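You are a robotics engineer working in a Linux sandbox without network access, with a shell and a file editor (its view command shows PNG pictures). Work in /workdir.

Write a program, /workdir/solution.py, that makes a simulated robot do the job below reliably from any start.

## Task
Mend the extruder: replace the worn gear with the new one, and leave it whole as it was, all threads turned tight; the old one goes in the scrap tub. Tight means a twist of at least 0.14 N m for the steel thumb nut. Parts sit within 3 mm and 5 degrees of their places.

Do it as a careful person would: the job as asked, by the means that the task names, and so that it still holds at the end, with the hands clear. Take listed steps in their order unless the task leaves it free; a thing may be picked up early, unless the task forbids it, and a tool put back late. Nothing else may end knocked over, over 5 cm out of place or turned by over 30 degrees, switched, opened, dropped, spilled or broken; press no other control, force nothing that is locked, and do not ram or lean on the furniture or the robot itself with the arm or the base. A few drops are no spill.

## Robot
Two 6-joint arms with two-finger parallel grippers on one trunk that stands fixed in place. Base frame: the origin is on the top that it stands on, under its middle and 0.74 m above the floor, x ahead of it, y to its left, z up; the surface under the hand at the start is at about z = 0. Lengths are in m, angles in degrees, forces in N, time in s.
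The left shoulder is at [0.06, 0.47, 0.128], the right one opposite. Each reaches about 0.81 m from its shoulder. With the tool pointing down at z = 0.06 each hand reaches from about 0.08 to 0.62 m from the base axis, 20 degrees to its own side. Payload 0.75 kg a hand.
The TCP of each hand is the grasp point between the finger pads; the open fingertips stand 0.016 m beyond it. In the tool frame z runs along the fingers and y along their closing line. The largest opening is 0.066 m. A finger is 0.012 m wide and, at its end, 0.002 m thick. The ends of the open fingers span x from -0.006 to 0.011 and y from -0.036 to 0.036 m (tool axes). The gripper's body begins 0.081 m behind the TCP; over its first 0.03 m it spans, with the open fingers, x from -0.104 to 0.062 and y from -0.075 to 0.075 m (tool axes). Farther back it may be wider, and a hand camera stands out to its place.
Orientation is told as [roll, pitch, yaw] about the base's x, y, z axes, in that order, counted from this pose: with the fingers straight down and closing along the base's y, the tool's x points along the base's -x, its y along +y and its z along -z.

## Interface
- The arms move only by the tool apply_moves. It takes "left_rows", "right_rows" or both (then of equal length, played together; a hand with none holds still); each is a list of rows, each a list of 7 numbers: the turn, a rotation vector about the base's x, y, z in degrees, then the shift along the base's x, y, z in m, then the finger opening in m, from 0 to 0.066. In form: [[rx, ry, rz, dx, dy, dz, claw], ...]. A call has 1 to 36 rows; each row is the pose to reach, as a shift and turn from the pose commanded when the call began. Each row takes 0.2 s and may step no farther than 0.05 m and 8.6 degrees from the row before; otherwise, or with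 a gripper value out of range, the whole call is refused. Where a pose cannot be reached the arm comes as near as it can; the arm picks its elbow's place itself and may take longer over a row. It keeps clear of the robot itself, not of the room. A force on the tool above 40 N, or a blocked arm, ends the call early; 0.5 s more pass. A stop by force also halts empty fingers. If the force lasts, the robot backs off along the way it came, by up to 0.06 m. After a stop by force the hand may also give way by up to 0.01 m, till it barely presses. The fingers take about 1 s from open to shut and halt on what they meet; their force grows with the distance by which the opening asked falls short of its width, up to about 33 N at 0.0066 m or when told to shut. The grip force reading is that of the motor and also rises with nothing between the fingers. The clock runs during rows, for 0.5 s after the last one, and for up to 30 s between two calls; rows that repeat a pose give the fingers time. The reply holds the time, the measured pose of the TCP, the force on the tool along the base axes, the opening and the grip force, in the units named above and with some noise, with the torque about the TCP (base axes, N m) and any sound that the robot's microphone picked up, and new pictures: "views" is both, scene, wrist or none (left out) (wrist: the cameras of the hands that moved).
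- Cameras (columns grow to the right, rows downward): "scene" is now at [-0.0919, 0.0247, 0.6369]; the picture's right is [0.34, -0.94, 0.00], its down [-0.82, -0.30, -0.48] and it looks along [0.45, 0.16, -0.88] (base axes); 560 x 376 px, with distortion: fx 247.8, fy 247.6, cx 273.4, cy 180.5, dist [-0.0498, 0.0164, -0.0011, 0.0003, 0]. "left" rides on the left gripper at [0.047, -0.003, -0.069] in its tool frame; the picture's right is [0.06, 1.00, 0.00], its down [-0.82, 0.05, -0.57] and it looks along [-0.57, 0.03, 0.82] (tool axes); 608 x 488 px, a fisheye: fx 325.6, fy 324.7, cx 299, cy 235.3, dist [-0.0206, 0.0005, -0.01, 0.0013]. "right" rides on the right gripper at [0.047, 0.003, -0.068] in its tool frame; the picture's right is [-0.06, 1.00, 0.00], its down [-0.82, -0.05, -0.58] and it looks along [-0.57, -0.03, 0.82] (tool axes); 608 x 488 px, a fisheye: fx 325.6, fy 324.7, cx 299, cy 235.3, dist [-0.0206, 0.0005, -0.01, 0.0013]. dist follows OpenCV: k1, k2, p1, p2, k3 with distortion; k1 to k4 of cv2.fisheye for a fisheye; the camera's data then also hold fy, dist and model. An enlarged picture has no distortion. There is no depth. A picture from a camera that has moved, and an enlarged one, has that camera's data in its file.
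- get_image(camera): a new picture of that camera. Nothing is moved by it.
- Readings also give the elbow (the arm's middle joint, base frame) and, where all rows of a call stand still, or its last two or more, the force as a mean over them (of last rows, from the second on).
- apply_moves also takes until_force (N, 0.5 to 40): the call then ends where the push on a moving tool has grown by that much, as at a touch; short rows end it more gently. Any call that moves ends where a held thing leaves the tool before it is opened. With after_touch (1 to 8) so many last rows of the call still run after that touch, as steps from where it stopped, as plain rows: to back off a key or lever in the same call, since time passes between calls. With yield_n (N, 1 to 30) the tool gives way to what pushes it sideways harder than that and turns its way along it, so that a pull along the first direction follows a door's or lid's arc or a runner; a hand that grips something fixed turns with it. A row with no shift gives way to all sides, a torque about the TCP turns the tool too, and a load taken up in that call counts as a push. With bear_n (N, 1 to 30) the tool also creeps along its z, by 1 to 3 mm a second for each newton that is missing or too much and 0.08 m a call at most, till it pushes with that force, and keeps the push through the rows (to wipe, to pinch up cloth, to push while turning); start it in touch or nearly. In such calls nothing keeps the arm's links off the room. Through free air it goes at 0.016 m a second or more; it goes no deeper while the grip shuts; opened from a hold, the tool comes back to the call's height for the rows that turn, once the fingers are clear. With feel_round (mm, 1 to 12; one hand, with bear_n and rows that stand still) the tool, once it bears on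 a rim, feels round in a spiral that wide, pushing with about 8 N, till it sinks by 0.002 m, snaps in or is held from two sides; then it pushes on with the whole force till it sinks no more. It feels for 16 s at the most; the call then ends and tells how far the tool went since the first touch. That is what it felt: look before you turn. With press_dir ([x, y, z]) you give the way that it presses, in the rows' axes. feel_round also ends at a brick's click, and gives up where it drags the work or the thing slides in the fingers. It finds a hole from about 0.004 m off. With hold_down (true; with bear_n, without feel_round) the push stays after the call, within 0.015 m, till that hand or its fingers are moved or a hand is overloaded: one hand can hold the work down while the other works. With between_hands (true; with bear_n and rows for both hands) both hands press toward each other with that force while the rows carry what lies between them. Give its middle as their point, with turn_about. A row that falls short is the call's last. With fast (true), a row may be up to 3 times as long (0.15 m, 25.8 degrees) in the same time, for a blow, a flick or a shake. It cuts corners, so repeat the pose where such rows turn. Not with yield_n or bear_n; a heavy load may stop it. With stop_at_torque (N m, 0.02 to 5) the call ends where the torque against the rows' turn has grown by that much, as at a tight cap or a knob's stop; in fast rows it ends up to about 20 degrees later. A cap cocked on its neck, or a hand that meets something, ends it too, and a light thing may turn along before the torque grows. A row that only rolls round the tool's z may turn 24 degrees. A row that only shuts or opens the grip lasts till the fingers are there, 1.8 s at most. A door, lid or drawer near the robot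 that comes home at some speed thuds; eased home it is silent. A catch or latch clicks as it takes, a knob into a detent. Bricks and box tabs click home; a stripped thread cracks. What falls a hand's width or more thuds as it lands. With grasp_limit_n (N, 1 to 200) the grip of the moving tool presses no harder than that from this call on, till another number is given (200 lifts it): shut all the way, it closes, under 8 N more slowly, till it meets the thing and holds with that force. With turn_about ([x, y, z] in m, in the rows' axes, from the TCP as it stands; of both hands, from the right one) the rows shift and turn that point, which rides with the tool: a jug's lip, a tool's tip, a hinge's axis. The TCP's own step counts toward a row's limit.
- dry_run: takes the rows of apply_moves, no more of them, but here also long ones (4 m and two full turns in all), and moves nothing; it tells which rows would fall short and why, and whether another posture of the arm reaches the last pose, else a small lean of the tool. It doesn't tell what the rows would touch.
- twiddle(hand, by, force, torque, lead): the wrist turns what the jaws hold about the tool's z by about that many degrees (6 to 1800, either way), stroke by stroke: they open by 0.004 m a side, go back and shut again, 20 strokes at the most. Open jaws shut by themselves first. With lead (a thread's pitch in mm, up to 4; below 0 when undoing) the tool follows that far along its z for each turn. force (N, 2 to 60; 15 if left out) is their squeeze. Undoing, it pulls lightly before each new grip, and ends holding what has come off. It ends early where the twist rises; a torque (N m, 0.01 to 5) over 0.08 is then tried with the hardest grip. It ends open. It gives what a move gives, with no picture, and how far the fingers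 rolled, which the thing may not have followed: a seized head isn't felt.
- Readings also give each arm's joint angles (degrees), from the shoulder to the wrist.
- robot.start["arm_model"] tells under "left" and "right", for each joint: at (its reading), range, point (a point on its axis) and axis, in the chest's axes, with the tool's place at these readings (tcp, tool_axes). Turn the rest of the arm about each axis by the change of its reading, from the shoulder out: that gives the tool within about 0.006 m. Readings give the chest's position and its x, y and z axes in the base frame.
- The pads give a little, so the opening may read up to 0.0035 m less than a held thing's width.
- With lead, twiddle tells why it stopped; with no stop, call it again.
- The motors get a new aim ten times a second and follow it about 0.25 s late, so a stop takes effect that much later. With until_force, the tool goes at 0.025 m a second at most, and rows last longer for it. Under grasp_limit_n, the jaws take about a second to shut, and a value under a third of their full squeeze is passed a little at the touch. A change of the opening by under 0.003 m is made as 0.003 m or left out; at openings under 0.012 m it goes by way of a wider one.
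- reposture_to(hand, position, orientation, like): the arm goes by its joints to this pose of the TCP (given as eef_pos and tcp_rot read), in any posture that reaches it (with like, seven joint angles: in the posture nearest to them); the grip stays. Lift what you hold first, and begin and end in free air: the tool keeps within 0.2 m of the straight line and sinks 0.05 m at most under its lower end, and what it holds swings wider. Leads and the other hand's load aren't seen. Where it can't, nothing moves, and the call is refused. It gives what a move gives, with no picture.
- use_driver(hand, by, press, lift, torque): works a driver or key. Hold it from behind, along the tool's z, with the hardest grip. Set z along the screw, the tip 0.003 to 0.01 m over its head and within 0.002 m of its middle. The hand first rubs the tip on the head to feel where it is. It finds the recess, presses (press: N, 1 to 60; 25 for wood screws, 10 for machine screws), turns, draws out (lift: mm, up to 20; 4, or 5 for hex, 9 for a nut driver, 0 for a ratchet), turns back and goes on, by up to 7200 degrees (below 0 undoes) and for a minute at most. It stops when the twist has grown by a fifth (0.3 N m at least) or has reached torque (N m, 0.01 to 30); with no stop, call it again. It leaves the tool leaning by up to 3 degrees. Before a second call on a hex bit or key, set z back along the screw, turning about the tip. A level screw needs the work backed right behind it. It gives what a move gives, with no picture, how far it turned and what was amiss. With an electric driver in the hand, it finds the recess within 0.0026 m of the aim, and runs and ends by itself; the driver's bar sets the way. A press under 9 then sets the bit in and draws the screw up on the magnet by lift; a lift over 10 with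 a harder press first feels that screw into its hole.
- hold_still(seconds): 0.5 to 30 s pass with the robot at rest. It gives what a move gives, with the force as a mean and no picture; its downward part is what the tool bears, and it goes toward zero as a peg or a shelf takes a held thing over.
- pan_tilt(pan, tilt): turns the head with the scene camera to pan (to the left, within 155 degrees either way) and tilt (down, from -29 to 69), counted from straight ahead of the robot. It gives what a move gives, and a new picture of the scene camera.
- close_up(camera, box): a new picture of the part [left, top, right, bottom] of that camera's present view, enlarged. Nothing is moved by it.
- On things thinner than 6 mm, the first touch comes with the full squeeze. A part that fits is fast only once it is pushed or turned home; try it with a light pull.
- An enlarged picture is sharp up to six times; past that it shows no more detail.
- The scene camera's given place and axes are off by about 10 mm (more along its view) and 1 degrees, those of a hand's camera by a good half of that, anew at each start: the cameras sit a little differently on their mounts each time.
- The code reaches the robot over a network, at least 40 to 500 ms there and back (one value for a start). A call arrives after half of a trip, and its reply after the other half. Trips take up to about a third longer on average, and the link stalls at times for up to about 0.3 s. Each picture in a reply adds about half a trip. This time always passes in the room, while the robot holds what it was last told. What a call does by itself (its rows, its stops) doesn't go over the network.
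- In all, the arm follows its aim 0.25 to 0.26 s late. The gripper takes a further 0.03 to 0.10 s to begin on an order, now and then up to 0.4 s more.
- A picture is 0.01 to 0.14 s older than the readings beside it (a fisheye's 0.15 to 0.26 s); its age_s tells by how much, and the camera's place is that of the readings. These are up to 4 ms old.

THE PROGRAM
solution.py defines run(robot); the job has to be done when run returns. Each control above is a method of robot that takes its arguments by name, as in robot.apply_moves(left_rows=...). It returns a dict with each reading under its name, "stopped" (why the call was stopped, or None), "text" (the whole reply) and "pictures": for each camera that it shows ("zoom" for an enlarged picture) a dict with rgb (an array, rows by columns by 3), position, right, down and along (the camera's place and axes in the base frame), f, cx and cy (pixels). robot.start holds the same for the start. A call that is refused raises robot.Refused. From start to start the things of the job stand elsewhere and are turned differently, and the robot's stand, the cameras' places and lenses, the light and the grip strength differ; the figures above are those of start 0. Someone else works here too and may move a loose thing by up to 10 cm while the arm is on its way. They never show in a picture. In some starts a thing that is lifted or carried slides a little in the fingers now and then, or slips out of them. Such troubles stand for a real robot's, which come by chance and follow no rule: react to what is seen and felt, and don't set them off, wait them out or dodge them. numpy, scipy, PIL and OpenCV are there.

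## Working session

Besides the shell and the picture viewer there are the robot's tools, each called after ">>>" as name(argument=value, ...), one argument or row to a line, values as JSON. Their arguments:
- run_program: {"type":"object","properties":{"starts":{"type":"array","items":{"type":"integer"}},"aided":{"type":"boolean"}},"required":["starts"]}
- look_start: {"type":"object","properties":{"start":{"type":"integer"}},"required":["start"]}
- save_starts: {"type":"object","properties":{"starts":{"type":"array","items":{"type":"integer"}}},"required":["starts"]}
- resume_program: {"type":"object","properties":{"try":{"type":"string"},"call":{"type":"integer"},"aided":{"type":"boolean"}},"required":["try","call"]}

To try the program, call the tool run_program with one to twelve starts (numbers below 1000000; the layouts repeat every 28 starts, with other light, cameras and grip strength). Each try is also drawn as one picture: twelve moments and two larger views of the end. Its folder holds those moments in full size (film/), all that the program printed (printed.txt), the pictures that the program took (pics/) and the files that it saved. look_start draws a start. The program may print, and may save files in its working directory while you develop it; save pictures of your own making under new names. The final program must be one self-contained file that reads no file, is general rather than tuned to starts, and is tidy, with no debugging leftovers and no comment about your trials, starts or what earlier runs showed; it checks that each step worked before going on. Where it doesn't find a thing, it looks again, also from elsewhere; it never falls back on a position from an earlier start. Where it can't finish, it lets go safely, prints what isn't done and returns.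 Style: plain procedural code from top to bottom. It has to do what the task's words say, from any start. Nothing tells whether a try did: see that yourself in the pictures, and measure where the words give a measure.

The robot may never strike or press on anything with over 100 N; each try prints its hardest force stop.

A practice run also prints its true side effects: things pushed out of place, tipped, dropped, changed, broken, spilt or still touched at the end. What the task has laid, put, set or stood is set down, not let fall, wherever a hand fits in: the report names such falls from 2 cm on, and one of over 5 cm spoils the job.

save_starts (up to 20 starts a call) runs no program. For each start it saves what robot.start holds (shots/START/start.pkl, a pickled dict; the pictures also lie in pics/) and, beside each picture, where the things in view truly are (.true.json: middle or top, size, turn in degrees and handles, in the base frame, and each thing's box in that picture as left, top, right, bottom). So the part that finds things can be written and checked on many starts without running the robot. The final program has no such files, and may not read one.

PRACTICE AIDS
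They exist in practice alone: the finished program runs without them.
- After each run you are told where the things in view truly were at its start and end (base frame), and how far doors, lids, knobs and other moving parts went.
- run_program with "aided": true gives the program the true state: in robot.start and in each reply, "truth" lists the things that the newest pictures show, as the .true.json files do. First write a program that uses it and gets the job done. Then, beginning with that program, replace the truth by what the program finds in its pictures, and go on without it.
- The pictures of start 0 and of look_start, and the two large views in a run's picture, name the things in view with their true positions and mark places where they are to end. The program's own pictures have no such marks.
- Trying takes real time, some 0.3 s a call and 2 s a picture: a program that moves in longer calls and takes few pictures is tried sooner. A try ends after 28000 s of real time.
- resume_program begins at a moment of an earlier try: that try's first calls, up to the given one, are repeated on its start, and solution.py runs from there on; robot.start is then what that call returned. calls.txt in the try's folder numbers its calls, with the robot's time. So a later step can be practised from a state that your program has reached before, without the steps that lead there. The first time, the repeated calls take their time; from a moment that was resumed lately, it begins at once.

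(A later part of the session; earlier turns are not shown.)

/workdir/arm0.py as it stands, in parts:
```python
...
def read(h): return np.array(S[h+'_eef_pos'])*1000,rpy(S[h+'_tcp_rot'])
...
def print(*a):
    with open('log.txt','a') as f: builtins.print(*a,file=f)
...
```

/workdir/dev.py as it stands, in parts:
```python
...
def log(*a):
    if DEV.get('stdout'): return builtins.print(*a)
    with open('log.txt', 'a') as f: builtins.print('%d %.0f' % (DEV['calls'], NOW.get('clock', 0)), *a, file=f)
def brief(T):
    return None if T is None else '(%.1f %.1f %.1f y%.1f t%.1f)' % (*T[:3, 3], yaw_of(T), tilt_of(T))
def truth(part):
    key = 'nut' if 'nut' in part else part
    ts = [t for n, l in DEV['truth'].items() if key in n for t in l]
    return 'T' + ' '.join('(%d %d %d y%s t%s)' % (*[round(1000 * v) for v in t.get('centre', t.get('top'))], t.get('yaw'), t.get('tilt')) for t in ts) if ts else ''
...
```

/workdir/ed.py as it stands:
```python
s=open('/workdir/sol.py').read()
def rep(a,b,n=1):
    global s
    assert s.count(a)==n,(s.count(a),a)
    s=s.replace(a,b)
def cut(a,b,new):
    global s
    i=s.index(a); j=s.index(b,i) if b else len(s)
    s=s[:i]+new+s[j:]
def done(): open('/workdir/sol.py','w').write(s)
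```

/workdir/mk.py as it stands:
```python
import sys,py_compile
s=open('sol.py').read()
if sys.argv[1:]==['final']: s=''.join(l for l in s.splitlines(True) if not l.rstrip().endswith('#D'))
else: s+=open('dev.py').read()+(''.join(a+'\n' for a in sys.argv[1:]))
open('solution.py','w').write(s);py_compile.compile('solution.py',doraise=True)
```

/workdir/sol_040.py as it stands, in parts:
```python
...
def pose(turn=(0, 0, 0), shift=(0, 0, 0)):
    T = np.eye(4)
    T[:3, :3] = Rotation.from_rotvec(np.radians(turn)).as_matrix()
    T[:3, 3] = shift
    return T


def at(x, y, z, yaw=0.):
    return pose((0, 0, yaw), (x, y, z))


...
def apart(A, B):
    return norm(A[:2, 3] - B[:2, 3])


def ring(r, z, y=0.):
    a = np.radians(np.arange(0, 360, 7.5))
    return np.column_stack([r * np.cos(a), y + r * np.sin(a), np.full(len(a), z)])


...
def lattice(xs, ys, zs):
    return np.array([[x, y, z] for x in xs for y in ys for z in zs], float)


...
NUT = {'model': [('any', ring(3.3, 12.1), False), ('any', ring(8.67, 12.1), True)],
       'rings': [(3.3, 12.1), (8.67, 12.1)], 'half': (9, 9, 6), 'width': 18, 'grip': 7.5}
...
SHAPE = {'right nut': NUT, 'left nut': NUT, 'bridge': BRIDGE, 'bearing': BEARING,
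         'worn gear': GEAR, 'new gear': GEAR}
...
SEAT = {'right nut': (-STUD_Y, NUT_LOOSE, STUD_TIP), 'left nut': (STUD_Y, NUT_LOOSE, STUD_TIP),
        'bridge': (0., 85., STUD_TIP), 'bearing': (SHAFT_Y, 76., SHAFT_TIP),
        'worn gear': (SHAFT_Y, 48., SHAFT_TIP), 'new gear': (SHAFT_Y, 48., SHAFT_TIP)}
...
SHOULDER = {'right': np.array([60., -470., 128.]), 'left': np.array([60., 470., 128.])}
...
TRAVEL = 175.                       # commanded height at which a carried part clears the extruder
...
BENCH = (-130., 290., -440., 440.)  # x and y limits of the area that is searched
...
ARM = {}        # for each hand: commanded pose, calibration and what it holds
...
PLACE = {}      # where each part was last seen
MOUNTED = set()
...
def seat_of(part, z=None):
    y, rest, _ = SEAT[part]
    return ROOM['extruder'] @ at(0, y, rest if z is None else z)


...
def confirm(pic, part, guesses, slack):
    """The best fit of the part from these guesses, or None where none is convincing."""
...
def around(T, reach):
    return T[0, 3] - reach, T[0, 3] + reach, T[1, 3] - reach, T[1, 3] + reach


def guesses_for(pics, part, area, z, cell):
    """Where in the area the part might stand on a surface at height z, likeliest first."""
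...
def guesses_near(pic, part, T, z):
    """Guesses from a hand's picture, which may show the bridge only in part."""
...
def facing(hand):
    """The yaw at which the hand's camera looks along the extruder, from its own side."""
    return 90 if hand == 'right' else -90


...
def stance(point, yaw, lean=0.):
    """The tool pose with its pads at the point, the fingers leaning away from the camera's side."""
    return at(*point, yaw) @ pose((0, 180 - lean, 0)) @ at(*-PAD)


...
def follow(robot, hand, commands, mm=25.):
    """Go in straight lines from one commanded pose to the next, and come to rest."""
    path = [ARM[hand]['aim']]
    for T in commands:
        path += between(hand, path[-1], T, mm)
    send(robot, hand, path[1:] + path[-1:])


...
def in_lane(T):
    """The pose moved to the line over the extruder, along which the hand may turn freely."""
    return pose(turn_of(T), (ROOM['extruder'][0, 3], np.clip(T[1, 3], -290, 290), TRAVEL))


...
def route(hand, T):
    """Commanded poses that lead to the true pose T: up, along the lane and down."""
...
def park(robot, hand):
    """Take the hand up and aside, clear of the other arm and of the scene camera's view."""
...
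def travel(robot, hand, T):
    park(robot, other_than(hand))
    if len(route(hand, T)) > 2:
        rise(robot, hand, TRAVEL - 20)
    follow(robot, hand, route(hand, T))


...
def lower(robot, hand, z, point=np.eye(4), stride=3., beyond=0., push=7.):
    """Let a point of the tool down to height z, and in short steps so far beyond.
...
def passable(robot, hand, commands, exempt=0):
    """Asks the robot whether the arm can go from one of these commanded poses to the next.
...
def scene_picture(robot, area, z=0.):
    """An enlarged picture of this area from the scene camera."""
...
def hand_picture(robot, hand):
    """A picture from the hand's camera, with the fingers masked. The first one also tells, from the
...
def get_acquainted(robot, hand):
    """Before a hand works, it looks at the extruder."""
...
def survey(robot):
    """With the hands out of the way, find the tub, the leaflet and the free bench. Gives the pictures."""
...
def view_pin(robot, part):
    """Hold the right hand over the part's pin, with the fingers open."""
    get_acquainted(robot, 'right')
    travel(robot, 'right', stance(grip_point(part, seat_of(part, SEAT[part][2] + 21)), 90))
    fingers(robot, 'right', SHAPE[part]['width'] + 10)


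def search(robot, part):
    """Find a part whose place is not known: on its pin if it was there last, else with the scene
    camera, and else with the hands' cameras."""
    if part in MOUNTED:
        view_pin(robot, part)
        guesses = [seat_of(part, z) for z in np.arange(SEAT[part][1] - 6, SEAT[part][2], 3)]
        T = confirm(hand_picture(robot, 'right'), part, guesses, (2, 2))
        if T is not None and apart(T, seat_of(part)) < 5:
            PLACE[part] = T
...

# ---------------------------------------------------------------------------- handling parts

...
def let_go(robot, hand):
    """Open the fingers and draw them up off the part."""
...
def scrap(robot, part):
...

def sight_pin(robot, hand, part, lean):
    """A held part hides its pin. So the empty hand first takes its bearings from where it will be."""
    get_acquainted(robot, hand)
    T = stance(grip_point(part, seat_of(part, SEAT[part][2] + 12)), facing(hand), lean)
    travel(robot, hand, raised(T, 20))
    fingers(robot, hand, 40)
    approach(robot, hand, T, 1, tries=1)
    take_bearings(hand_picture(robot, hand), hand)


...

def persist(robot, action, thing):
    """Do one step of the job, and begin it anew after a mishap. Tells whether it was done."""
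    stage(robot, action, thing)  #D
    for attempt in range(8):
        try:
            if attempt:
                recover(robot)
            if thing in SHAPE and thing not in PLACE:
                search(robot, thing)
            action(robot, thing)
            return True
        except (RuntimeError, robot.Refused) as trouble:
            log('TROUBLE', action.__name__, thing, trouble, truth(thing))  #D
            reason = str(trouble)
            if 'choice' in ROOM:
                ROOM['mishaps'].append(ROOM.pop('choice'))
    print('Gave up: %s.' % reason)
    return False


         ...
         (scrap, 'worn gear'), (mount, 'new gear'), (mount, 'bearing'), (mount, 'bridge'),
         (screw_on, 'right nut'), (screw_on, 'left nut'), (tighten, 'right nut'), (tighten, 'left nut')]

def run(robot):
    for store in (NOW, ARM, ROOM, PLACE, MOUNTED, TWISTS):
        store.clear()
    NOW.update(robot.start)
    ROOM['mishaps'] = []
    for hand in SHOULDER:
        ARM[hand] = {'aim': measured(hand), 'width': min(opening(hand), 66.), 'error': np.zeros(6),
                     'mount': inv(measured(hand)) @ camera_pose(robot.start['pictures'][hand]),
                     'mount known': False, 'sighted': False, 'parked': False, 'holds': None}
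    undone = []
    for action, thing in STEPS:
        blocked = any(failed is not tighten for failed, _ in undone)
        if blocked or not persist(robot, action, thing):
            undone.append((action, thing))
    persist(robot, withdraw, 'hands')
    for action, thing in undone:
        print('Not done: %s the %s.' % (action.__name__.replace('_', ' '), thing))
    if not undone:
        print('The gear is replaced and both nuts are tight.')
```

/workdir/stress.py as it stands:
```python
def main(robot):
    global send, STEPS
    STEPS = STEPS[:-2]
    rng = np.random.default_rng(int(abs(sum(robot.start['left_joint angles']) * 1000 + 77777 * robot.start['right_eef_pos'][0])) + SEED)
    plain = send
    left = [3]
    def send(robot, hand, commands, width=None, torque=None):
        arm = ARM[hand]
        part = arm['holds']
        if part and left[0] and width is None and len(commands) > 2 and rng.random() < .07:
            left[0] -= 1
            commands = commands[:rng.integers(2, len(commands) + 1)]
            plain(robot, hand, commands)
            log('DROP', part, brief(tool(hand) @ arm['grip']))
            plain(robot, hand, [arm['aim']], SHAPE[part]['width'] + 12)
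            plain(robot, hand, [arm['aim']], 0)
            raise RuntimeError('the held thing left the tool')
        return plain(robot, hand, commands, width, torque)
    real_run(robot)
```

```bash
cd /workdir && python3 - <<'E'
exec(open('/workdir/ed.py').read())
cut('def search(robot, part):','# ---------------------------------------------------------------------------- handling parts','''def seek_on_pin(robot, part):
    view_pin(robot, part)
    pic, (_, rest, tip) = hand_picture(robot, 'right'), SEAT[part]
    T = confirm(pic, part, [seat_of(part, z) for z in np.arange(rest - 6, tip, 3)], (2, 2))
    if T is None and SHAPE[part] is NUT:
        cocked = [seat_of(part, tip - 4) @ pose(turn) for turn in ring(30, 0)[::3]]
        T = confirm(pic, part, cocked, (8, 3))
    return T if T is not None and apart(T, seat_of(part)) < 5 else None


def seek_from_head(robot, part):
    for guess in guesses_for(survey(robot), part, BENCH, 0, .8):
        pic = scene_picture(robot, around(guess, 80 if part == 'bridge' else 45), 30)
        T = confirm(pic, part, [guess], (3, 3) if part == 'bridge' else (1, 3))
        if T is not None and -15 < T[2, 3] < 22:
            ray = T[:3, 3] - pic['eye'][:3, 3]
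            return at(*-ray * T[2, 3] / ray[2]) @ T
    return None


def seek_from_hands(robot, part):
    for hand in ARM:
        get_acquainted(robot, hand)
        side = np.sign(SHOULDER[hand][1])
        for y, x, _ in lattice((40, 120, 200, 280), (90, 0), (0,)):
            view = stance((x, y * side, TRAVEL - 12), facing(hand))
            if passable(robot, hand, route(hand, view)):
                travel(robot, hand, view)
                pic = hand_picture(robot, hand)
                T = confirm(pic, part, guesses_near(pic, part, view, 0), (3, 5))
                if T is not None and -8 < T[2, 3] < 12:
                    return T
    return None


def search(robot, part):
    """Find a part whose place is not known: on its pin if it was there last, else on the bench."""
    for seek in [seek_on_pin] * (part in MOUNTED) + [seek_from_head, seek_from_hands]:
        T = seek(robot, part)
        log('search', seek.__name__, part, brief(T), truth(part))  #D
        if T is not None:
            PLACE[part] = T
            if seek is not seek_on_pin:
                MOUNTED.discard(part)
            return
    raise RuntimeError('the %s was not found' % part)


''')
rep('''def sight_pin(robot''','''def recheck(robot, part):
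    """See that the scrapped part still lies in the tub, and put it back there if not."""
    for hand in ARM:
        park(robot, hand)
    if confirm(scene_picture(robot, around(PLACE[part], 45), 30), part, [PLACE[part]], (2, 4)) is None:
        search(robot, part)
    scrap(robot, part)


def sight_pin(robot''')
rep('''(tighten, 'right nut'), (tighten, 'left nut')]''','''(tighten, 'right nut'), (tighten, 'left nut'),
         (recheck, 'worn gear')]''')
rep('''def persist(robot''','''def release(robot, _):
    """The last resort for a part that found no free place: let it down until it rests, and let go."""
    for hand, arm in ARM.items():
        park(robot, hand)
        if arm['holds']:
            follow(robot, hand, [in_lane(hand, arm['aim'])])
            lower(robot, hand, 0, arm['grip'], 6, 12)
            let_go(robot, hand)
            park(robot, hand)


def persist(robot''')
rep('''    persist(robot, withdraw, 'hands')
''','''    if not persist(robot, withdraw, 'hands'):
        persist(robot, release, 'hands')
''')
done()
E
sed -i 's/STEPS = STEPS\[:-2\]/STEPS = STEPS[:-3]/' stress.py; python3 mk.py
```

```text
(no output)
```

>>> run_program(
  starts=[160,161,162,163,164,165,166,167,168,169,170,171],
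  aided=true,
)

```text
start 160: the program ran to its end; ended at 1112 s after 722 calls; force stops 0; side effects: none; picture: runs/047_start160/film.png
truly, at the start (base frame, m): new gear middle [-0.002, -0.179, 0.014], turned 29.0 degrees; gear bridge middle [0.095, -0.12, 0.09], turned -90.0 degrees; steel thumb nut middle [0.095, -0.066, 0.101], turned -90.0 degrees; steel thumb nut middle [0.095, -0.174, 0.101], turned -90.0 degrees; worn gear middle [0.095, -0.128, 0.062], turned -90.0 degrees; scrap tub top [0.095, 0.15, 0.004], turned -90.0 degrees; leaflet middle [0.268, -0.115, 0.142], turned -91.0 degrees; gear holder middle [0.105, -0.31, 0.009], turned -90.0 degrees
truly, at the end (base frame, m): new gear middle [0.095, -0.128, 0.062], turned -19.0 degrees; gear bridge middle [0.095, -0.119, 0.09], turned -90.0 degrees; steel thumb nut middle [0.095, -0.066, 0.101], turned 170.0 degrees; steel thumb nut middle [0.095, -0.174, 0.101], turned 166.0 degrees; worn gear middle [0.096, 0.148, 0.018], turned -89.0 degrees; scrap tub top [0.095, 0.15, 0.004], turned -90.0 degrees; leaflet middle [0.268, -0.115, 0.142], turned -91.0 degrees; gear holder middle [0.105, -0.31, 0.009], turned -90.0 degrees; scrap tub middle [0.095, 0.15, 0.015], turned -90.0 degrees
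The gear is replaced and both nuts are tight.

start 161: the program ran to its end; ended at 1326 s after 731 calls; force stops 0; side effects: none; picture: runs/047_start161/film.png
truly, at the start (base frame, m): new gear middle [-0.002, -0.217, 0.014], turned -83.0 degrees; gear bridge middle [0.095, -0.12, 0.09], turned -90.0 degrees; steel thumb nut middle [0.095, -0.066, 0.101], turned -90.0 degrees; steel thumb nut middle [0.095, -0.174, 0.101], turned -90.0 degrees; worn gear middle [0.095, -0.128, 0.062], turned -90.0 degrees; scrap tub top [0.095, 0.15, 0.004], turned -90.0 degrees; leaflet middle [0.254, -0.167, 0.142], turned -87.0 degrees; gear holder middle [0.105, -0.31, 0.009], turned -90.0 degrees
truly, at the end (base frame, m): new gear middle [0.095, -0.128, 0.062], turned -92.0 degrees; gear bridge middle [0.095, -0.12, 0.09], turned -90.0 degrees; steel thumb nut middle [0.095, -0.066, 0.101], turned 150.0 degrees; steel thumb nut middle [0.095, -0.174, 0.101], turned -170.0 degrees; worn gear middle [0.098, 0.146, 0.018], turned -91.0 degrees; scrap tub top [0.095, 0.15, 0.004], turned -90.0 degrees; leaflet middle [0.254, -0.167, 0.142], turned -87.0 degrees; gear holder middle [0.105, -0.31, 0.009], turned -90.0 degrees; scrap tub middle [0.095, 0.15, 0.015], turned -90.0 degrees
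The gear is replaced and both nuts are tight.

start 162: the program ran to its end; ended at 1313 s after 849 calls; force stops 0; side effects: none; picture: runs/047_start162/film.png
truly, at the start (base frame, m): new gear middle [0.056, -0.336, 0.014], turned -26.0 degrees; gear bridge middle [0.095, -0.02, 0.09], turned -90.0 degrees; steel thumb nut middle [0.095, 0.034, 0.101], turned -90.0 degrees; steel thumb nut middle [0.095, -0.074, 0.101], turned -90.0 degrees; worn gear middle [0.095, -0.028, 0.062], turned -90.0 degrees; scrap tub top [0.095, 0.25, 0.004], turned -90.0 degrees; leaflet middle [0.258, -0.073, 0.142], turned -91.0 degrees; gear holder middle [0.105, -0.21, 0.009], turned -90.0 degrees
truly, at the end (base frame, m): new gear middle [0.095, -0.028, 0.062], turned -31.0 degrees; gear bridge middle [0.095, -0.02, 0.09], turned -90.0 degrees; steel thumb nut middle [0.095, 0.034, 0.101], turned 159.0 degrees; steel thumb nut middle [0.095, -0.074, 0.101], turned -177.0 degrees; worn gear middle [0.089, 0.248, 0.018], turned -89.0 degrees; scrap tub top [0.095, 0.25, 0.004], turned -90.0 degrees; scrap tub middle [0.095, 0.25, 0.015], turned -90.0 degrees; leaflet middle [0.258, -0.073, 0.142], turned -91.0 degrees; gear holder middle [0.105, -0.21, 0.009], turned -90.0 degrees
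The gear is replaced and both nuts are tight.

start 163: the program ran to its end; ended at 1544 s after 792 calls; force stops 0; side effects: none; picture: runs/047_start163/film.png
truly, at the start (base frame, m): new gear middle [0.092, -0.267, 0.014], turned -57.0 degrees; gear bridge middle [0.095, -0.12, 0.09], turned -90.0 degrees; steel thumb nut middle [0.095, -0.066, 0.101], turned -90.0 degrees; steel thumb nut middle [0.095, -0.174, 0.101], turned -90.0 degrees; worn gear middle [0.095, -0.128, 0.062], turned -90.0 degrees; scrap tub top [0.095, 0.15, 0.004], turned -90.0 degrees; leaflet middle [0.249, -0.145, 0.142], turned -92.0 degrees; gear holder middle [0.105, -0.31, 0.009], turned -90.0 degrees
truly, at the end (base frame, m): new gear middle [0.095, -0.128, 0.062], turned -18.0 degrees; gear bridge middle [0.095, -0.12, 0.09], turned -90.0 degrees; steel thumb nut middle [0.095, -0.066, 0.101], turned 172.0 degrees; steel thumb nut middle [0.095, -0.174, 0.101], turned 169.0 degrees; worn gear middle [0.096, 0.148, 0.018], turned -90.0 degrees; scrap tub top [0.095, 0.15, 0.004], turned -90.0 degrees; leaflet middle [0.249, -0.145, 0.142], turned -92.0 degrees; gear holder middle [0.105, -0.31, 0.009], turned -90.0 degrees; scrap tub middle [0.095, 0.15, 0.015], turned -90.0 degrees
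The gear is replaced and both nuts are tight.

start 164: the program ran to its end; ended at 1141 s after 732 calls; force stops 0; side effects: none; picture: runs/047_start164/film.png
truly, at the start (base frame, m): new gear middle [0.013, -0.287, 0.019], turned -43.0 degrees; gear bridge middle [0.095, -0.12, 0.09], turned -90.0 degrees; steel thumb nut middle [0.095, -0.066, 0.101], turned -90.0 degrees; steel thumb nut middle [0.095, -0.174, 0.101], turned -90.0 degrees; worn gear middle [0.095, -0.128, 0.062], turned -90.0 degrees; scrap tub top [0.095, 0.15, 0.004], turned -90.0 degrees; leaflet middle [0.253, -0.174, 0.142], turned -88.0 degrees; gear holder middle [0.034, -0.258, 0.009], turned -84.0 degrees
truly, at the end (base frame, m): new gear middle [0.095, -0.128, 0.062], turned -62.0 degrees; gear bridge middle [0.096, -0.12, 0.09], turned -90.0 degrees; steel thumb nut middle [0.095, -0.066, 0.101], turned 170.0 degrees; steel thumb nut middle [0.095, -0.174, 0.101], turned 158.0 degrees; worn gear middle [0.091, 0.15, 0.018], turned -89.0 degrees; scrap tub top [0.095, 0.15, 0.004], turned -90.0 degrees; leaflet middle [0.253, -0.174, 0.142], turned -88.0 degrees; gear holder middle [0.034, -0.258, 0.009], turned -84.0 degrees; scrap tub middle [0.095, 0.15, 0.015], turned -90.0 degrees
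The gear is replaced and both nuts are tight.

start 165: the program ran to its end; ended at 1253 s after 743 calls; force stops 0; side effects: none; picture: runs/047_start165/film.png
truly, at the start (base frame, m): new gear middle [0.082, -0.163, 0.014], turned 135.0 degrees; gear bridge middle [0.095, -0.07, 0.09], turned -90.0 degrees; steel thumb nut middle [0.095, -0.016, 0.101], turned -90.0 degrees; steel thumb nut middle [0.095, -0.124, 0.101], turned -90.0 degrees; worn gear middle [0.095, -0.078, 0.062], turned -90.0 degrees; scrap tub top [0.095, 0.2, 0.004], turned -90.0 degrees; gear holder middle [0.105, -0.26, 0.009], turned -90.0 degrees; leaflet middle [0.243, -0.018, 0.142], turned -92.0 degrees
truly, at the end (base frame, m): new gear middle [0.095, -0.078, 0.062], turned 139.0 degrees; gear bridge middle [0.095, -0.069, 0.09], turned -90.0 degrees; steel thumb nut middle [0.095, -0.016, 0.101], turned 159.0 degrees; steel thumb nut middle [0.095, -0.124, 0.101], turned -180.0 degrees; worn gear middle [0.092, 0.199, 0.018], turned -91.0 degrees; scrap tub top [0.095, 0.2, 0.004], turned -90.0 degrees; gear holder middle [0.105, -0.26, 0.009], turned -90.0 degrees; scrap tub middle [0.095, 0.2, 0.015], turned -90.0 degrees; leaflet middle [0.243, -0.018, 0.142], turned -92.0 degrees
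The gear is replaced and both nuts are tight.

start 166: the program ran to its end; ended at 1449 s after 789 calls; force stops 0; side effects: none; picture: runs/047_start166/film.png
truly, at the start (base frame, m): new gear middle [0.004, -0.242, 0.014], turned 92.0 degrees; gear bridge middle [0.095, -0.02, 0.09], turned -90.0 degrees; steel thumb nut middle [0.095, 0.034, 0.101], turned -90.0 degrees; steel thumb nut middle [0.095, -0.074, 0.101], turned -90.0 degrees; worn gear middle [0.095, -0.028, 0.062], turned -90.0 degrees; scrap tub top [0.095, 0.25, 0.004], turned -90.0 degrees
truly, at the end (base frame, m): new gear middle [0.095, -0.028, 0.062], turned 81.0 degrees; gear bridge middle [0.095, -0.02, 0.09], turned -90.0 degrees; steel thumb nut middle [0.095, 0.034, 0.101], turned -141.0 degrees; steel thumb nut middle [0.095, -0.074, 0.101], turned -179.0 degrees; worn gear middle [0.096, 0.254, 0.018], turned -92.0 degrees; scrap tub top [0.095, 0.25, 0.004], turned -90.0 degrees; scrap tub middle [0.095, 0.25, 0.015], turned -90.0 degrees; leaflet middle [0.239, 0.068, 0.142], turned -91.0 degrees; gear holder middle [0.105, -0.21, 0.009], turned -90.0 degrees
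The gear is replaced and both nuts are tight.

start 167: the program ran to its end; ended at 1384 s after 754 calls; force stops 0; side effects: none; picture: runs/047_start167/film.png
truly, at the start (base frame, m): new gear middle [0.14, -0.248, 0.014], turned 70.0 degrees; gear bridge middle [0.095, -0.12, 0.09], turned -90.0 degrees; steel thumb nut middle [0.095, -0.066, 0.101], turned -90.0 degrees; steel thumb nut middle [0.095, -0.174, 0.101], turned -90.0 degrees; worn gear middle [0.095, -0.128, 0.062], turned -90.0 degrees; scrap tub top [0.095, 0.15, 0.004], turned -90.0 degrees; leaflet middle [0.271, -0.139, 0.142], turned -90.0 degrees; gear holder middle [0.105, -0.31, 0.009], turned -90.0 degrees
truly, at the end (base frame, m): new gear middle [0.095, -0.128, 0.062], turned 0.0 degrees; gear bridge middle [0.095, -0.119, 0.09], turned -90.0 degrees; steel thumb nut middle [0.095, -0.066, 0.101], turned -178.0 degrees; steel thumb nut middle [0.095, -0.174, 0.101], turned -180.0 degrees; worn gear middle [0.092, 0.148, 0.018], turned -90.0 degrees; scrap tub top [0.095, 0.15, 0.004], turned -90.0 degrees; leaflet middle [0.271, -0.139, 0.142], turned -90.0 degrees; gear holder middle [0.105, -0.31, 0.009], turned -90.0 degrees; scrap tub middle [0.095, 0.15, 0.015], turned -90.0 degrees
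The gear is replaced and both nuts are tight.

start 168: the program ran to its end; ended at 1372 s after 762 calls; force stops 0; side effects: none; picture: runs/047_start168/film.png
truly, at the start (base frame, m): new gear middle [0.009, 0.126, 0.014], turned -104.0 degrees; gear bridge middle [0.095, -0.02, 0.09], turned -90.0 degrees; steel thumb nut middle [0.095, 0.034, 0.101], turned -90.0 degrees; steel thumb nut middle [0.095, -0.074, 0.101], turned -90.0 degrees; worn gear middle [0.095, -0.028, 0.062], turned -90.0 degrees; scrap tub top [0.095, 0.25, 0.004], turned -90.0 degrees; leaflet middle [0.265, -0.016, 0.142], turned -89.0 degrees; scrap tub middle [0.095, 0.25, 0.015], turned -90.0 degrees
truly, at the end (base frame, m): new gear middle [0.095, -0.028, 0.062], turned -121.0 degrees; gear bridge middle [0.095, -0.019, 0.09], turned -90.0 degrees; steel thumb nut middle [0.095, 0.034, 0.101], turned 153.0 degrees; steel thumb nut middle [0.095, -0.074, 0.101], turned -177.0 degrees; worn gear middle [0.088, 0.247, 0.018], turned -89.0 degrees; scrap tub top [0.095, 0.25, 0.004], turned -90.0 degrees; scrap tub middle [0.095, 0.25, 0.015], turned -90.0 degrees; gear holder middle [0.105, -0.21, 0.009], turned -90.0 degrees; leaflet middle [0.265, -0.016, 0.142], turned -89.0 degrees
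The gear is replaced and both nuts are tight.

start 169: the program ran to its end; ended at 1248 s after 746 calls; force stops 0; side effects: none; picture: runs/047_start169/film.png
truly, at the start (base frame, m): new gear middle [0.017, -0.305, 0.014], turned 126.0 degrees; gear bridge middle [0.095, -0.12, 0.09], turned -90.0 degrees; steel thumb nut middle [0.095, -0.066, 0.101], turned -90.0 degrees; steel thumb nut middle [0.095, -0.174, 0.101], turned -90.0 degrees; worn gear middle [0.095, -0.128, 0.062], turned -90.0 degrees; scrap tub top [0.095, 0.15, 0.004], turned -90.0 degrees; leaflet middle [0.253, -0.076, 0.142], turned -86.0 degrees; gear holder middle [0.105, -0.31, 0.009], turned -90.0 degrees
truly, at the end (base frame, m): new gear middle [0.095, -0.128, 0.062], turned 109.0 degrees; gear bridge middle [0.095, -0.12, 0.09], turned -90.0 degrees; steel thumb nut middle [0.095, -0.066, 0.101], turned 162.0 degrees; steel thumb nut middle [0.095, -0.174, 0.101], turned -160.0 degrees; worn gear middle [0.093, 0.146, 0.018], turned -89.0 degrees; scrap tub top [0.095, 0.15, 0.004], turned -90.0 degrees; gear holder middle [0.105, -0.31, 0.009], turned -90.0 degrees; leaflet middle [0.253, -0.076, 0.142], turned -86.0 degrees; scrap tub middle [0.095, 0.15, 0.015], turned -90.0 degrees
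The gear is replaced and both nuts are tight.

start 170: the program ran to its end; ended at 1168 s after 725 calls; force stops 0; side effects: none; picture: runs/047_start170/film.png
truly, at the start (base frame, m): new gear middle [0.014, -0.259, 0.014], turned 176.0 degrees; gear bridge middle [0.095, -0.02, 0.09], turned -90.0 degrees; steel thumb nut middle [0.095, 0.034, 0.101], turned -90.0 degrees; steel thumb nut middle [0.095, -0.074, 0.101], turned -90.0 degrees; worn gear middle [0.095, -0.028, 0.062], turned -90.0 degrees; scrap tub top [0.095, 0.25, 0.004], turned -90.0 degrees; leaflet middle [0.269, 0.014, 0.142], turned -89.0 degrees; gear holder middle [0.105, -0.21, 0.009], turned -90.0 degrees
truly, at the end (base frame, m): new gear middle [0.095, -0.027, 0.062], turned 170.0 degrees; gear bridge middle [0.095, -0.02, 0.09], turned -90.0 degrees; steel thumb nut middle [0.095, 0.034, 0.101], turned 166.0 degrees; steel thumb nut middle [0.095, -0.074, 0.101], turned 166.0 degrees; worn gear middle [0.092, 0.247, 0.018], turned -90.0 degrees; scrap tub top [0.095, 0.25, 0.004], turned -90.0 degrees; scrap tub middle [0.095, 0.25, 0.015], turned -90.0 degrees; gear holder middle [0.105, -0.21, 0.009], turned -90.0 degrees; leaflet middle [0.269, 0.014, 0.142], turned -89.0 degrees
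The gear is replaced and both nuts are tight.

start 171: the program ran to its end; ended at 1382 s after 781 calls; force stops 0; side effects: none; picture: runs/047_start171/film.png
truly, at the start (base frame, m): new gear middle [0.061, 0.115, 0.014], turned 78.0 degrees; gear bridge middle [0.095, -0.02, 0.09], turned -90.0 degrees; steel thumb nut middle [0.095, 0.034, 0.101], turned -90.0 degrees; steel thumb nut middle [0.095, -0.074, 0.101], turned -90.0 degrees; worn gear middle [0.095, -0.028, 0.062], turned -90.0 degrees; scrap tub top [0.095, 0.25, 0.004], turned -90.0 degrees
truly, at the end (base frame, m): new gear middle [0.095, -0.028, 0.062], turned 89.0 degrees; gear bridge middle [0.095, -0.019, 0.09], turned -90.0 degrees; steel thumb nut middle [0.095, 0.034, 0.101], turned -177.0 degrees; steel thumb nut middle [0.095, -0.074, 0.101], turned 171.0 degrees; worn gear middle [0.092, 0.248, 0.018], turned -91.0 degrees; scrap tub top [0.095, 0.25, 0.004], turned -90.0 degrees; scrap tub middle [0.095, 0.25, 0.015], turned -90.0 degrees; gear holder middle [0.105, -0.21, 0.009], turned -90.0 degrees; leaflet middle [0.258, 0.021, 0.142], turned -90.0 degrees
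The gear is replaced and both nuts are tight.
```

```bash
cd /workdir && python3 sm.py 047 3; for d in runs/047_*; do awk '/STAGE recheck/{f=1} f' $d/log.txt | grep "fit worn\|search" | cut -c1-90 | head -2; done
```

```text
== 047_start160 722 1111 END real 871 grip ['33.1'] past ['30>37 n6', '31>39 n6']
  thread 0 0 0 0 0 seat 0.6 0.9 1.9 -0.4 0.1 put 0.6 0.7 0.4 0.9 0.4 maxF 20.8
== 047_start161 731 1322 END real 988 grip ['33.7'] past ['25>33 n7', '25>31 n6']
  thread 0 0 0 0 0 seat 0.4 0.3 0.2 -0.4 -0.5 put 0.0 0.9 0.5 0.4 0.3 maxF 19.0
== 047_start162 849 1311 END real 1021 grip ['32.5'] past ['26>32 n6', '26>32 n6']
  thread 0 0 0 0 0 seat 8.9 0.4 0.7 0.5 0.9 -0.5 put 0.3 -0.1 -0.9 -0.2 1.1 maxF 17.3
   273 448   TEXT ['stopped in row 8 (left hand): the held thing left the tool']
   273 450 TROUBLE scrap worn gear stopped in row 8 (left hand): the held thing left the tool T(95 -28 62 y-91.0 t0)
== 047_start163 792 1539 END real 1094 grip ['21.9'] past ['26>33 n10', '22>30 n9']
  thread 0 0 0 0 0 seat 0.1 0.8 1.0 -0.1 -0.4 put -0.3 -0.9 -0.1 -0.5 0.8 maxF 16.8
== 047_start164 732 1141 END real 886 grip ['33.1'] past ['27>32 n6', '28>41 n7']
  thread 0 0 0 0 0 seat 0.3 -0.0 0.7 -0.1 -0.5 put 0.4 0.7 1.1 0.7 -1.9 maxF 17.9
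== 047_start165 743 1252 END real 975 grip ['31.9'] past ['30>36 n6', '26>33 n6']
  thread 0 0 0 0 0 seat 9.3 0.7 0.6 0.2 -0.1 0.0 put 1.1 0.5 0.3 1.3 -0.5 maxF 18.9
   519 846 TROUBLE screw_on left nut the left nut has been moved T(19 -308 6 y-137.0 t0) (95 -124 101 y-173.0 t0)
== 047_start166 789 1446 END real 1065 grip ['25.9'] past ['27>33 n8', '26>35 n7']
  thread 0 0 0 0 0 seat 8.9 0.4 0.6 0.4 0.2 0.1 put 0.7 -0.3 -1.1 -0.0 -1.6 maxF 18.2
== 047_start167 754 1383 END real 1047 grip ['30.6'] past ['27>34 n8', '25>33 n8']
  thread 0 0 0 0 0 seat 0.9 0.3 0.3 -0.7 -0.5 put -0.5 0.5 0.8 1.0 -1.2 maxF 17.9
== 047_start168 762 1369 END real 1046 grip ['29.6'] past ['24>33 n7', '27>57 n6']
  thread 0 0 0 0 0 seat 9.3 0.9 0.4 0.7 -0.5 -0.0 put 0.1 1.1 0.1 0.5 4.0 maxF 18.1
== 047_start169 746 1248 END real 988 grip ['32.1'] past ['29>34 n6', '23>29 n6']
  thread 0 0 0 0 0 seat 9.5 0.8 0.3 1.3 -1.0 -0.1 put 1.3 0.2 -1.0 1.1 2.7 maxF 20.0
   351 565 TROUBLE mount bearing the bearing is not where it was 
== 047_start170 725 1168 END real 938 grip ['27.3'] past ['21>28 n6', '23>31 n6']
  thread 0 0 0 0 0 seat 9.4 0.7 1.0 0.1 -0.4 0.1 put 1.4 1.8 2.2 1.6 -1.1 maxF 19.4
== 047_start171 781 1381 END real 1042 grip ['23.3'] past ['28>35 n10', '20>27 n7']
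  thread 0 0 0 0 0 seat 0.6 0.1 0.5 -0.5 -0.2 put -0.4 2.0 2.0 1.2 -0.4 maxF 18.8
717 1111   fit worn gear (99.7 149.0 3.2 y-0.8 t1.6) 44 0.16 True
720 1111   fit worn gear (103.3 151.1 -1.5 y-0.2 t0.5) 246 0.93 True
726 1322   fit worn gear (95.7 147.9 1.7 y-4.0 t1.7) 25 0.1 True
729 1322   fit worn gear (102.9 149.9 -2.0 y0.2 t0.3) 243 0.93 True
844 1311   fit worn gear (96.2 247.1 4.1 y2.6 t1.0) 23 0.09 True
847 1311   fit worn gear (93.4 250.4 -2.1 y0.1 t0.2) 242 0.93 True
787 1539   fit worn gear (99.7 148.9 2.3 y-0.8 t3.9) 48 0.18 True
790 1539   fit worn gear (103.9 151.7 -1.3 y-0.0 t0.1) 240 0.92 True
730 1141   fit worn gear (86.3 149.4 -1.0 y1.5 t0.1) 232 0.87 True
741 1252   fit worn gear (89.4 209.1 -1.3 y0.3 t0.3) 242 0.93 True
784 1446   fit worn gear (73.4 238.8 -1.2 y2.2 t4.7) 64 0.24 True
787 1446   fit worn gear (79.1 244.8 -0.8 y0.5 t0.1) 243 0.92 True
752 1383   fit worn gear (95.3 156.1 -1.7 y-0.1 t0.3) 237 0.94 True
757 1369   fit worn gear (98.3 249.3 7.0 y1.0 t0.5) 21 0.08 True
760 1369   fit worn gear (93.9 251.4 -0.1 y-0.3 t0.2) 250 0.93 True
744 1248   fit worn gear (91.9 147.3 -1.4 y1.2 t0.2) 238 0.92 True
723 1168   fit worn gear (83.9 261.7 -0.7 y2.5 t0.2) 248 0.91 True
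779 1381   fit worn gear (99.1 262.5 -1.2 y1.7 t0.2) 240 0.93 True
```

```bash
cd /workdir && awk '$1>=255 && $1<=290' runs/047_start162/log.txt | grep -v "  fit " | cut -c1-170 | head -40; echo; awk '/STAGE screw_on left/{f=1} f' runs/047_start168/log.txt | grep "stroke\|twist left\|look left\|TEXT" | cut -c1-170
```

```text
258 426 tub (96.5 247.0 30.0 y-0.0 t0.0) T(95 250 4 y-90.0 tNone) (95 250 15 y-90.0 t0)
258 426 leaflet (270.3 -72.8 0.0 y-0.6 t0.0) 214 T(258 -73 142 y-91.0 t0)
259 426 choose left (101.6 -30.5 83.7 y-90.0 t0.0) roll -5 cost -12.7 8
262 433 mount left 124 0.52 [-0.1  -0.28  0.78  1.7  -1.5   2.07]
262 433 bearings left 305 0.78 change [ -3.55   2.01   1.21  -7.05 -12.44   0.05]
265 437 bearings left 234 0.8 change [-0.26 -0.01 -0.08  0.74  1.02 -1.16]
265 437 look worn gear (101.7 -28.0 48.5 y0.8 t0.5) T(95 -28 62 y-90.0 t0)
266 440   approach [-0.71 -0.24 -0.24  0.01 -0.43 -0.19]
267 440 bearings left 217 0.78 change [-0.13 -0.1   0.2   0.12  0.23  0.25]
267 440 look worn gear (101.7 -27.6 49.0 y0.7 t0.6) T(95 -28 62 y-90.0 t0)
268 444   approach [-0.58 -0.23 -0.34  0.35 -0.58  0.15]
269 445   lower [101.1 -29.1  91.6] [-0.6 -1.3  2.5] [0.4, -2.9, 4.2]
270 446   lower [101.1 -28.7  86.7] [-0.6 -1.7  2.4] [0.7, -2.6, 4.6]
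271 447   lower [101.3 -28.2  83.1] [-0.8 -2.2  4.5] [0.1, -4.1, 4.2]
272 448 gripped worn gear 14.7 [ 0.8  0.2  0.  -0.1  2.  -2. ] 32.8
273 448   TEXT ['stopped in row 8 (left hand): the held thing left the tool; the commanded pose is now the measured one']
273 450 TROUBLE scrap worn gear stopped in row 8 (left hand): the held thing left the tool; the commanded pose is now the measured one T(95 -28 62 y-91.0 t0)
283 468 search seek_on_pin worn gear (101.7 -28.3 48.0 y0.7 t0.6) T(95 -28 62 y-91.0 t0)
288 474 tub (96.2 247.1 30.0 y0.7 t0.0) T(95 250 4 y-90.0 tNone) (95 250 15 y-90.0 t0)
288 474 leaflet (270.3 -72.8 0.0 y-0.6 t0.0) 214 T(258 -73 142 y-91.0 t0)
289 474 choose left (101.6 -30.6 83.7 y-90.0 t0.0) roll -5 cost -6.7 8

530 934 look left nut (39.8 -191.1 0.7 y0.4 t0.4) T(33 -191 6 y-151.0 t0) (95 -74 101 y-163.0 t0)
532 937 look left nut (40.6 -191.8 0.9 y0.3 t0.3) T(33 -191 6 y-151.0 t0) (95 -74 101 y-163.0 t0)
561 986 look left nut (102.4 35.9 100.3 y0.2 t0.6) T(95 34 106 y-150.0 t0) (95 -74 101 y-163.0 t0)
564 988 look left nut (102.5 36.0 100.0 y0.2 t0.6) T(95 34 106 y-150.0 t0) (95 -74 101 y-163.0 t0)
588 1012   stroke [ 0.6 -1.4  0.6] [ 1.  -1.1] 16.8 False T(95 34 105 y-91.0 t0) (95 -74 101 y-163.0 t0)
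590 1022   stroke [0.2 0.9 0.3] [-0.   0.4] 16.6 False T(95 34 104 y-27.0 t0) (95 -74 101 y-163.0 t0)
592 1030   stroke [ 0.2  0.6 -0.4] [0.3 0.1] 16.6 False T(95 34 104 y34.0 t0) (95 -74 101 y-163.0 t0)
594 1039   stroke [ 0.3 -0.2 -0.4] [ 0.7 -0.5] 16.8 False T(95 34 103 y94.0 t0) (95 -74 101 y-163.0 t0)
596 1048   stroke [ 0.1  0.  -0.5] [ 0.5 -0.1] 16.6 False T(95 34 102 y156.0 t0) (95 -74 101 y-163.0 t0)
598 1057   stroke [ 0.5  0.5 -0.2] [ 0.9 -0.4] 16.6 False T(95 34 102 y-143.0 t0) (95 -74 101 y-163.0 t0)
600 1067   stroke [-0.5 -0.8  0.5] [ 0.9 -0.6] 16.8 False T(95 34 101 y-80.0 t0) (95 -74 101 y-163.0 t0)
602 1071   TEXT ['stopped in row 7 (right hand): the torque grew by the amount asked; the commanded pose is now the measured one']
602 1074   stroke [-0.  -0.3  1.4] [-0.3  0.8] 16.6 True T(95 34 101 y-170.0 t0) (95 -74 101 y-163.0 t0)
609 1087 look left nut (102.4 36.3 94.9 y0.7 t0.1) T(95 34 101 y-170.0 t0) (95 -74 101 y-163.0 t0)
687 1232 look left nut (102.4 36.2 94.9 y0.7 t0.1) T(95 34 101 y-170.0 t0) (95 -74 101 y-177.0 t0)
695 1249 twist left nut -60 0.24 -1.7 16.8 T(95 34 101 y-177.0 t0) (95 -74 101 y-177.0 t0)
706 1270 twist left nut -70 0.13 -0.9 16.8 T(95 34 101 y-178.0 t0) (95 -74 101 y-177.0 t0)
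717 1291 twist left nut -80 0.17 -1.1 16.6 T(95 34 101 y-180.0 t0) (95 -74 101 y-177.0 t0)
728 1313 twist left nut -90 0.15 -1.0 16.8 T(95 34 101 y153.0 t0) (95 -74 101 y-177.0 t0)
738 1333 twist left nut -60 0.15 -0.8 16.6 T(95 34 101 y153.0 t0) (95 -74 101 y-177.0 t0)
750 1356 twist left nut -70 0.22 -1.5 16.6 T(95 34 101 y153.0 t0) (95 -74 101 y-177.0 t0)
```

```bash
cd /workdir && python3 - <<'E'
exec(open('/workdir/ed.py').read())
rep('''    for hand in ARM:
        park(robot, hand)
    if confirm(scene_picture(robot, around(PLACE[part], 45), 30), part, [PLACE[part]], (2, 4)) is None:
        search(robot, part)
    scrap(robot, part)
''','''    search(robot, part)
    scrap(robot, part)
''')
done()
E
ls runs/047_start168/s*.pkl | tail -4; grep STAGE runs/047_start168/log.txt | tail -4
python3 mk.py "def main(robot):
    st = pickle.load(open('/workdir/runs/047_start168/s0753.pkl', 'rb')); restore(st); NOW.update(robot.start)
    for nut in ('left nut', 'right nut'):
        nut_height(robot, nut)
        for k in range(30): twist(robot, nut, -60 - 10 * (k % 4))
        nut_height(robot, nut)
    persist(robot, recheck, 'worn gear')
"
```

```text
runs/047_start168/s0609.pkl
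runs/047_start168/s0683.pkl
runs/047_start168/s0753.pkl
runs/047_start168/s0762.pkl
609 1087 ==== STAGE tighten right nut real 845
683 1223 ==== STAGE tighten left nut real 936
753 1359 ==== STAGE recheck worn gear real 1035
762 1369 ==== STAGE withdraw hands real 1046
```

>>> resume_program(
  try="047_start168",
  call=753,
  aided=true,
)

```text
start 168: the program ran to its end; ended at 2562 s after 622 calls; force stops 0; side effects: none; picture: runs/048_start168/film.png
truly, at the start (base frame, m): new gear middle [0.009, 0.126, 0.014], turned -104.0 degrees; gear bridge middle [0.095, -0.02, 0.09], turned -90.0 degrees; steel thumb nut middle [0.095, 0.034, 0.101], turned -90.0 degrees; steel thumb nut middle [0.095, -0.074, 0.101], turned -90.0 degrees; worn gear middle [0.095, -0.028, 0.062], turned -90.0 degrees; scrap tub top [0.095, 0.25, 0.004], turned -90.0 degrees; leaflet middle [0.265, -0.016, 0.142], turned -89.0 degrees; scrap tub middle [0.095, 0.25, 0.015], turned -90.0 degrees
truly, at the end (base frame, m): new gear middle [0.095, -0.028, 0.062], turned -121.0 degrees; gear bridge middle [0.095, -0.019, 0.09], turned -90.0 degrees; steel thumb nut middle [0.095, 0.034, 0.101], turned 145.0 degrees; steel thumb nut middle [0.095, -0.074, 0.101], turned 163.0 degrees; worn gear middle [0.088, 0.247, 0.018], turned -89.0 degrees; scrap tub top [0.095, 0.25, 0.004], turned -90.0 degrees; scrap tub middle [0.095, 0.25, 0.015], turned -90.0 degrees; gear holder middle [0.105, -0.21, 0.009], turned -90.0 degrees; leaflet middle [0.265, -0.016, 0.142], turned -89.0 degrees
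```

```bash
cd /workdir && grep " twist \|TEXT\|TROUB\|CRASH\|search" runs/048_start168/log.txt | sed 's/T(95 34 101//; s/(95 -74 101//; s/ t0)//g; s/twist//; s/ nut//' | awk '{printf "%s %s %s %s %s | ", $3,$5,$8,$9,$10; if (NR%6==0) print ""}'
```

```text
left 0.15 y152.0 y-177.0  | left 0.19 y152.0 y-177.0  | left 0.16 y152.0 y-177.0  | left 0.28 y151.0 y-177.0  | left 0.15 y151.0 y-177.0  | left 0.21 y151.0 y-177.0  | 
left 0.2 y151.0 y-177.0  | left 0.27 y150.0 y-177.0  | left 0.14 y150.0 y-177.0  | left 0.2 y150.0 y-177.0  | left 0.19 y149.0 y-177.0  | left 0.22 y149.0 y-177.0  | 
left 0.12 y149.0 y-177.0  | left 0.2 y149.0 y-177.0  | left 0.16 y148.0 y-177.0  | left 0.24 y148.0 y-177.0  | left 0.12 y148.0 y-177.0  | left 0.19 y148.0 y-177.0  | 
left 0.23 y147.0 y-177.0  | left 0.23 y147.0 y-177.0  | left 0.18 y147.0 y-177.0  | left 0.2 y147.0 y-177.0  | left 0.22 y146.0 y-177.0  | left 0.26 y146.0 y-177.0  | 
left 0.2 y146.0 y-177.0  | left 0.13 y146.0 y-177.0  | left 0.22 y146.0 y-177.0  | left 0.25 y145.0 y-177.0  | left 0.16 y145.0 y-177.0  | left 0.19 y145.0 y-177.0  | 
right 0.22 y145.0 y-178.0  | right 0.17 y145.0 y-179.0  | right 0.17 y145.0 y-180.0  | right 0.19 y145.0 y179.0  | right 0.22 y145.0 y178.0  | right 0.17 y145.0 y177.0  | 
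right 0.17 y145.0 y176.0  | right 0.22 y145.0 y176.0  | right 0.19 y145.0 y175.0  | right 0.19 y145.0 y174.0  | right 0.12 y145.0 y173.0  | right 0.19 y145.0 y173.0  | 
right 0.16 y145.0 y172.0  | right 0.23 y145.0 y171.0  | right 0.19 y145.0 y170.0  | right 0.17 y145.0 y170.0  | right 0.17 y145.0 y169.0  | right 0.19 y145.0 y169.0  | 
right 0.18 y145.0 y168.0  | right 0.16 y145.0 y168.0  | right 0.18 y145.0 y167.0  | right 0.23 y145.0 y167.0  | right 0.19 y145.0 y166.0  | right 0.13 y145.0 y166.0  | 
right 0.18 y145.0 y165.0  | right 0.2 y145.0 y165.0  | right 0.22 y145.0 y164.0  | right 0.16 y145.0 y164.0  | right 0.18 y145.0 y163.0  | right 0.18 y145.0 y163.0  | 
search worn 251.3 0.0 y-0.5 | 
```

```bash
cd /workdir && python3 mk.py final && python3 - <<'E'
import ast,re,builtins
s=open('solution.py').read(); t=ast.parse(s)
top=[n.name for n in t.body if isinstance(n,ast.FunctionDef)]+[x.id for n in t.body if isinstance(n,ast.Assign) for g in n.targets for x in ast.walk(g) if isinstance(x,ast.Name)]
top+=[a.asname or a.name for n in t.body if isinstance(n,(ast.Import,ast.ImportFrom)) for a in n.names]
loads=[n.id for n in ast.walk(t) if isinstance(n,ast.Name) and isinstance(n.ctx,ast.Load)]
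print('unused top',[n for n in top if n not in loads])
print('dups',[n for n in set(top) if top.count(n)>1])
for f in t.body:
    if isinstance(f,ast.FunctionDef):
        st={n.id for n in ast.walk(f) if isinstance(n,ast.Name) and isinstance(n.ctx,ast.Store)}|{a.arg for a in ast.walk(f) if isinstance(a,ast.arg)}|{n.name for n in ast.walk(f) if isinstance(n,(ast.FunctionDef,ast.ExceptHandler)) and n is not f and n.name}
        ld={n.id for n in ast.walk(f) if isinstance(n,ast.Name) and isinstance(n.ctx,ast.Load)}
        if st-ld-{'_'}: print(f.name,'unused',st-ld-{'_'})
        if ld-st-set(top)-set(dir(builtins)): print(f.name,'undefined',ld-st-set(top)-set(dir(builtins)))
        if st&set(top): print(f.name,'shadows',st&set(top))
print('long',[(i+1,len(l)) for i,l in enumerate(s.split('\n')) if len(l)>112], len(s.split('\n')))
print([l for l in s.split('\n') if re.search(r'#D|open\(|log\(|keep\(|truth|trial|\brun \d|start \d',l)])
E
grep -n "#" solution.py | grep -v "# ------" | cut -c1-170
```

```text
unused top ['run']
dups []
between shadows {'spin'}
hand_picture unused {'share'}
long [(937, 114), (1065, 113)] 1365
['    level = np.log(rgb + 8.)', '        level = cv2.GaussianBlur(np.log(image + 20), (0, 0), .8)']
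86:# A model lists convex bodies from front to back: (kind of edge or None, corners, hides those behind).
87:# A part's origin is the middle of its underside, the extruder's is on the bench under the bridge.
91:TIGHT = .14     # N m
106:# For each part: its y on the extruder, the height at which it rests there, and the tip of its pin.
111:# The robot. Points of a finger are in the tool frame, with y counted from its inner face.
113:SHOULDER_RADIUS = 115.      # a part that is nearer than this to the arm's base cannot be lifted straight up
124:PAD = np.array([2.5, 0., 12.])      # where the fingers hold a thing
125:WRIST, ARM_LENGTH = 200., 598.      # from the TCP back to the wrist, and from there to the shoulder at most
126:TRAVEL = 175.                       # commanded height at which a carried part clears the extruder
127:WALL = 330.                         # the gripper stays short of this x
129:BENCH = (-130., 290., -440., 440.)  # x and y limits of the area that is searched
130:HANDY = np.array([5., -225.])       # the middle of the right hand's best working area
133:NOW = {}        # the newest readings
134:ARM = {}        # for each hand: commanded pose, calibration and what it holds
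135:ROOM = {}       # extruder, tub, leaflet, free bench and the scene camera's calibration
136:PLACE = {}      # where each part was last seen
138:TWISTS = {}     # for each nut, the twist at the end of each tightening stroke
```

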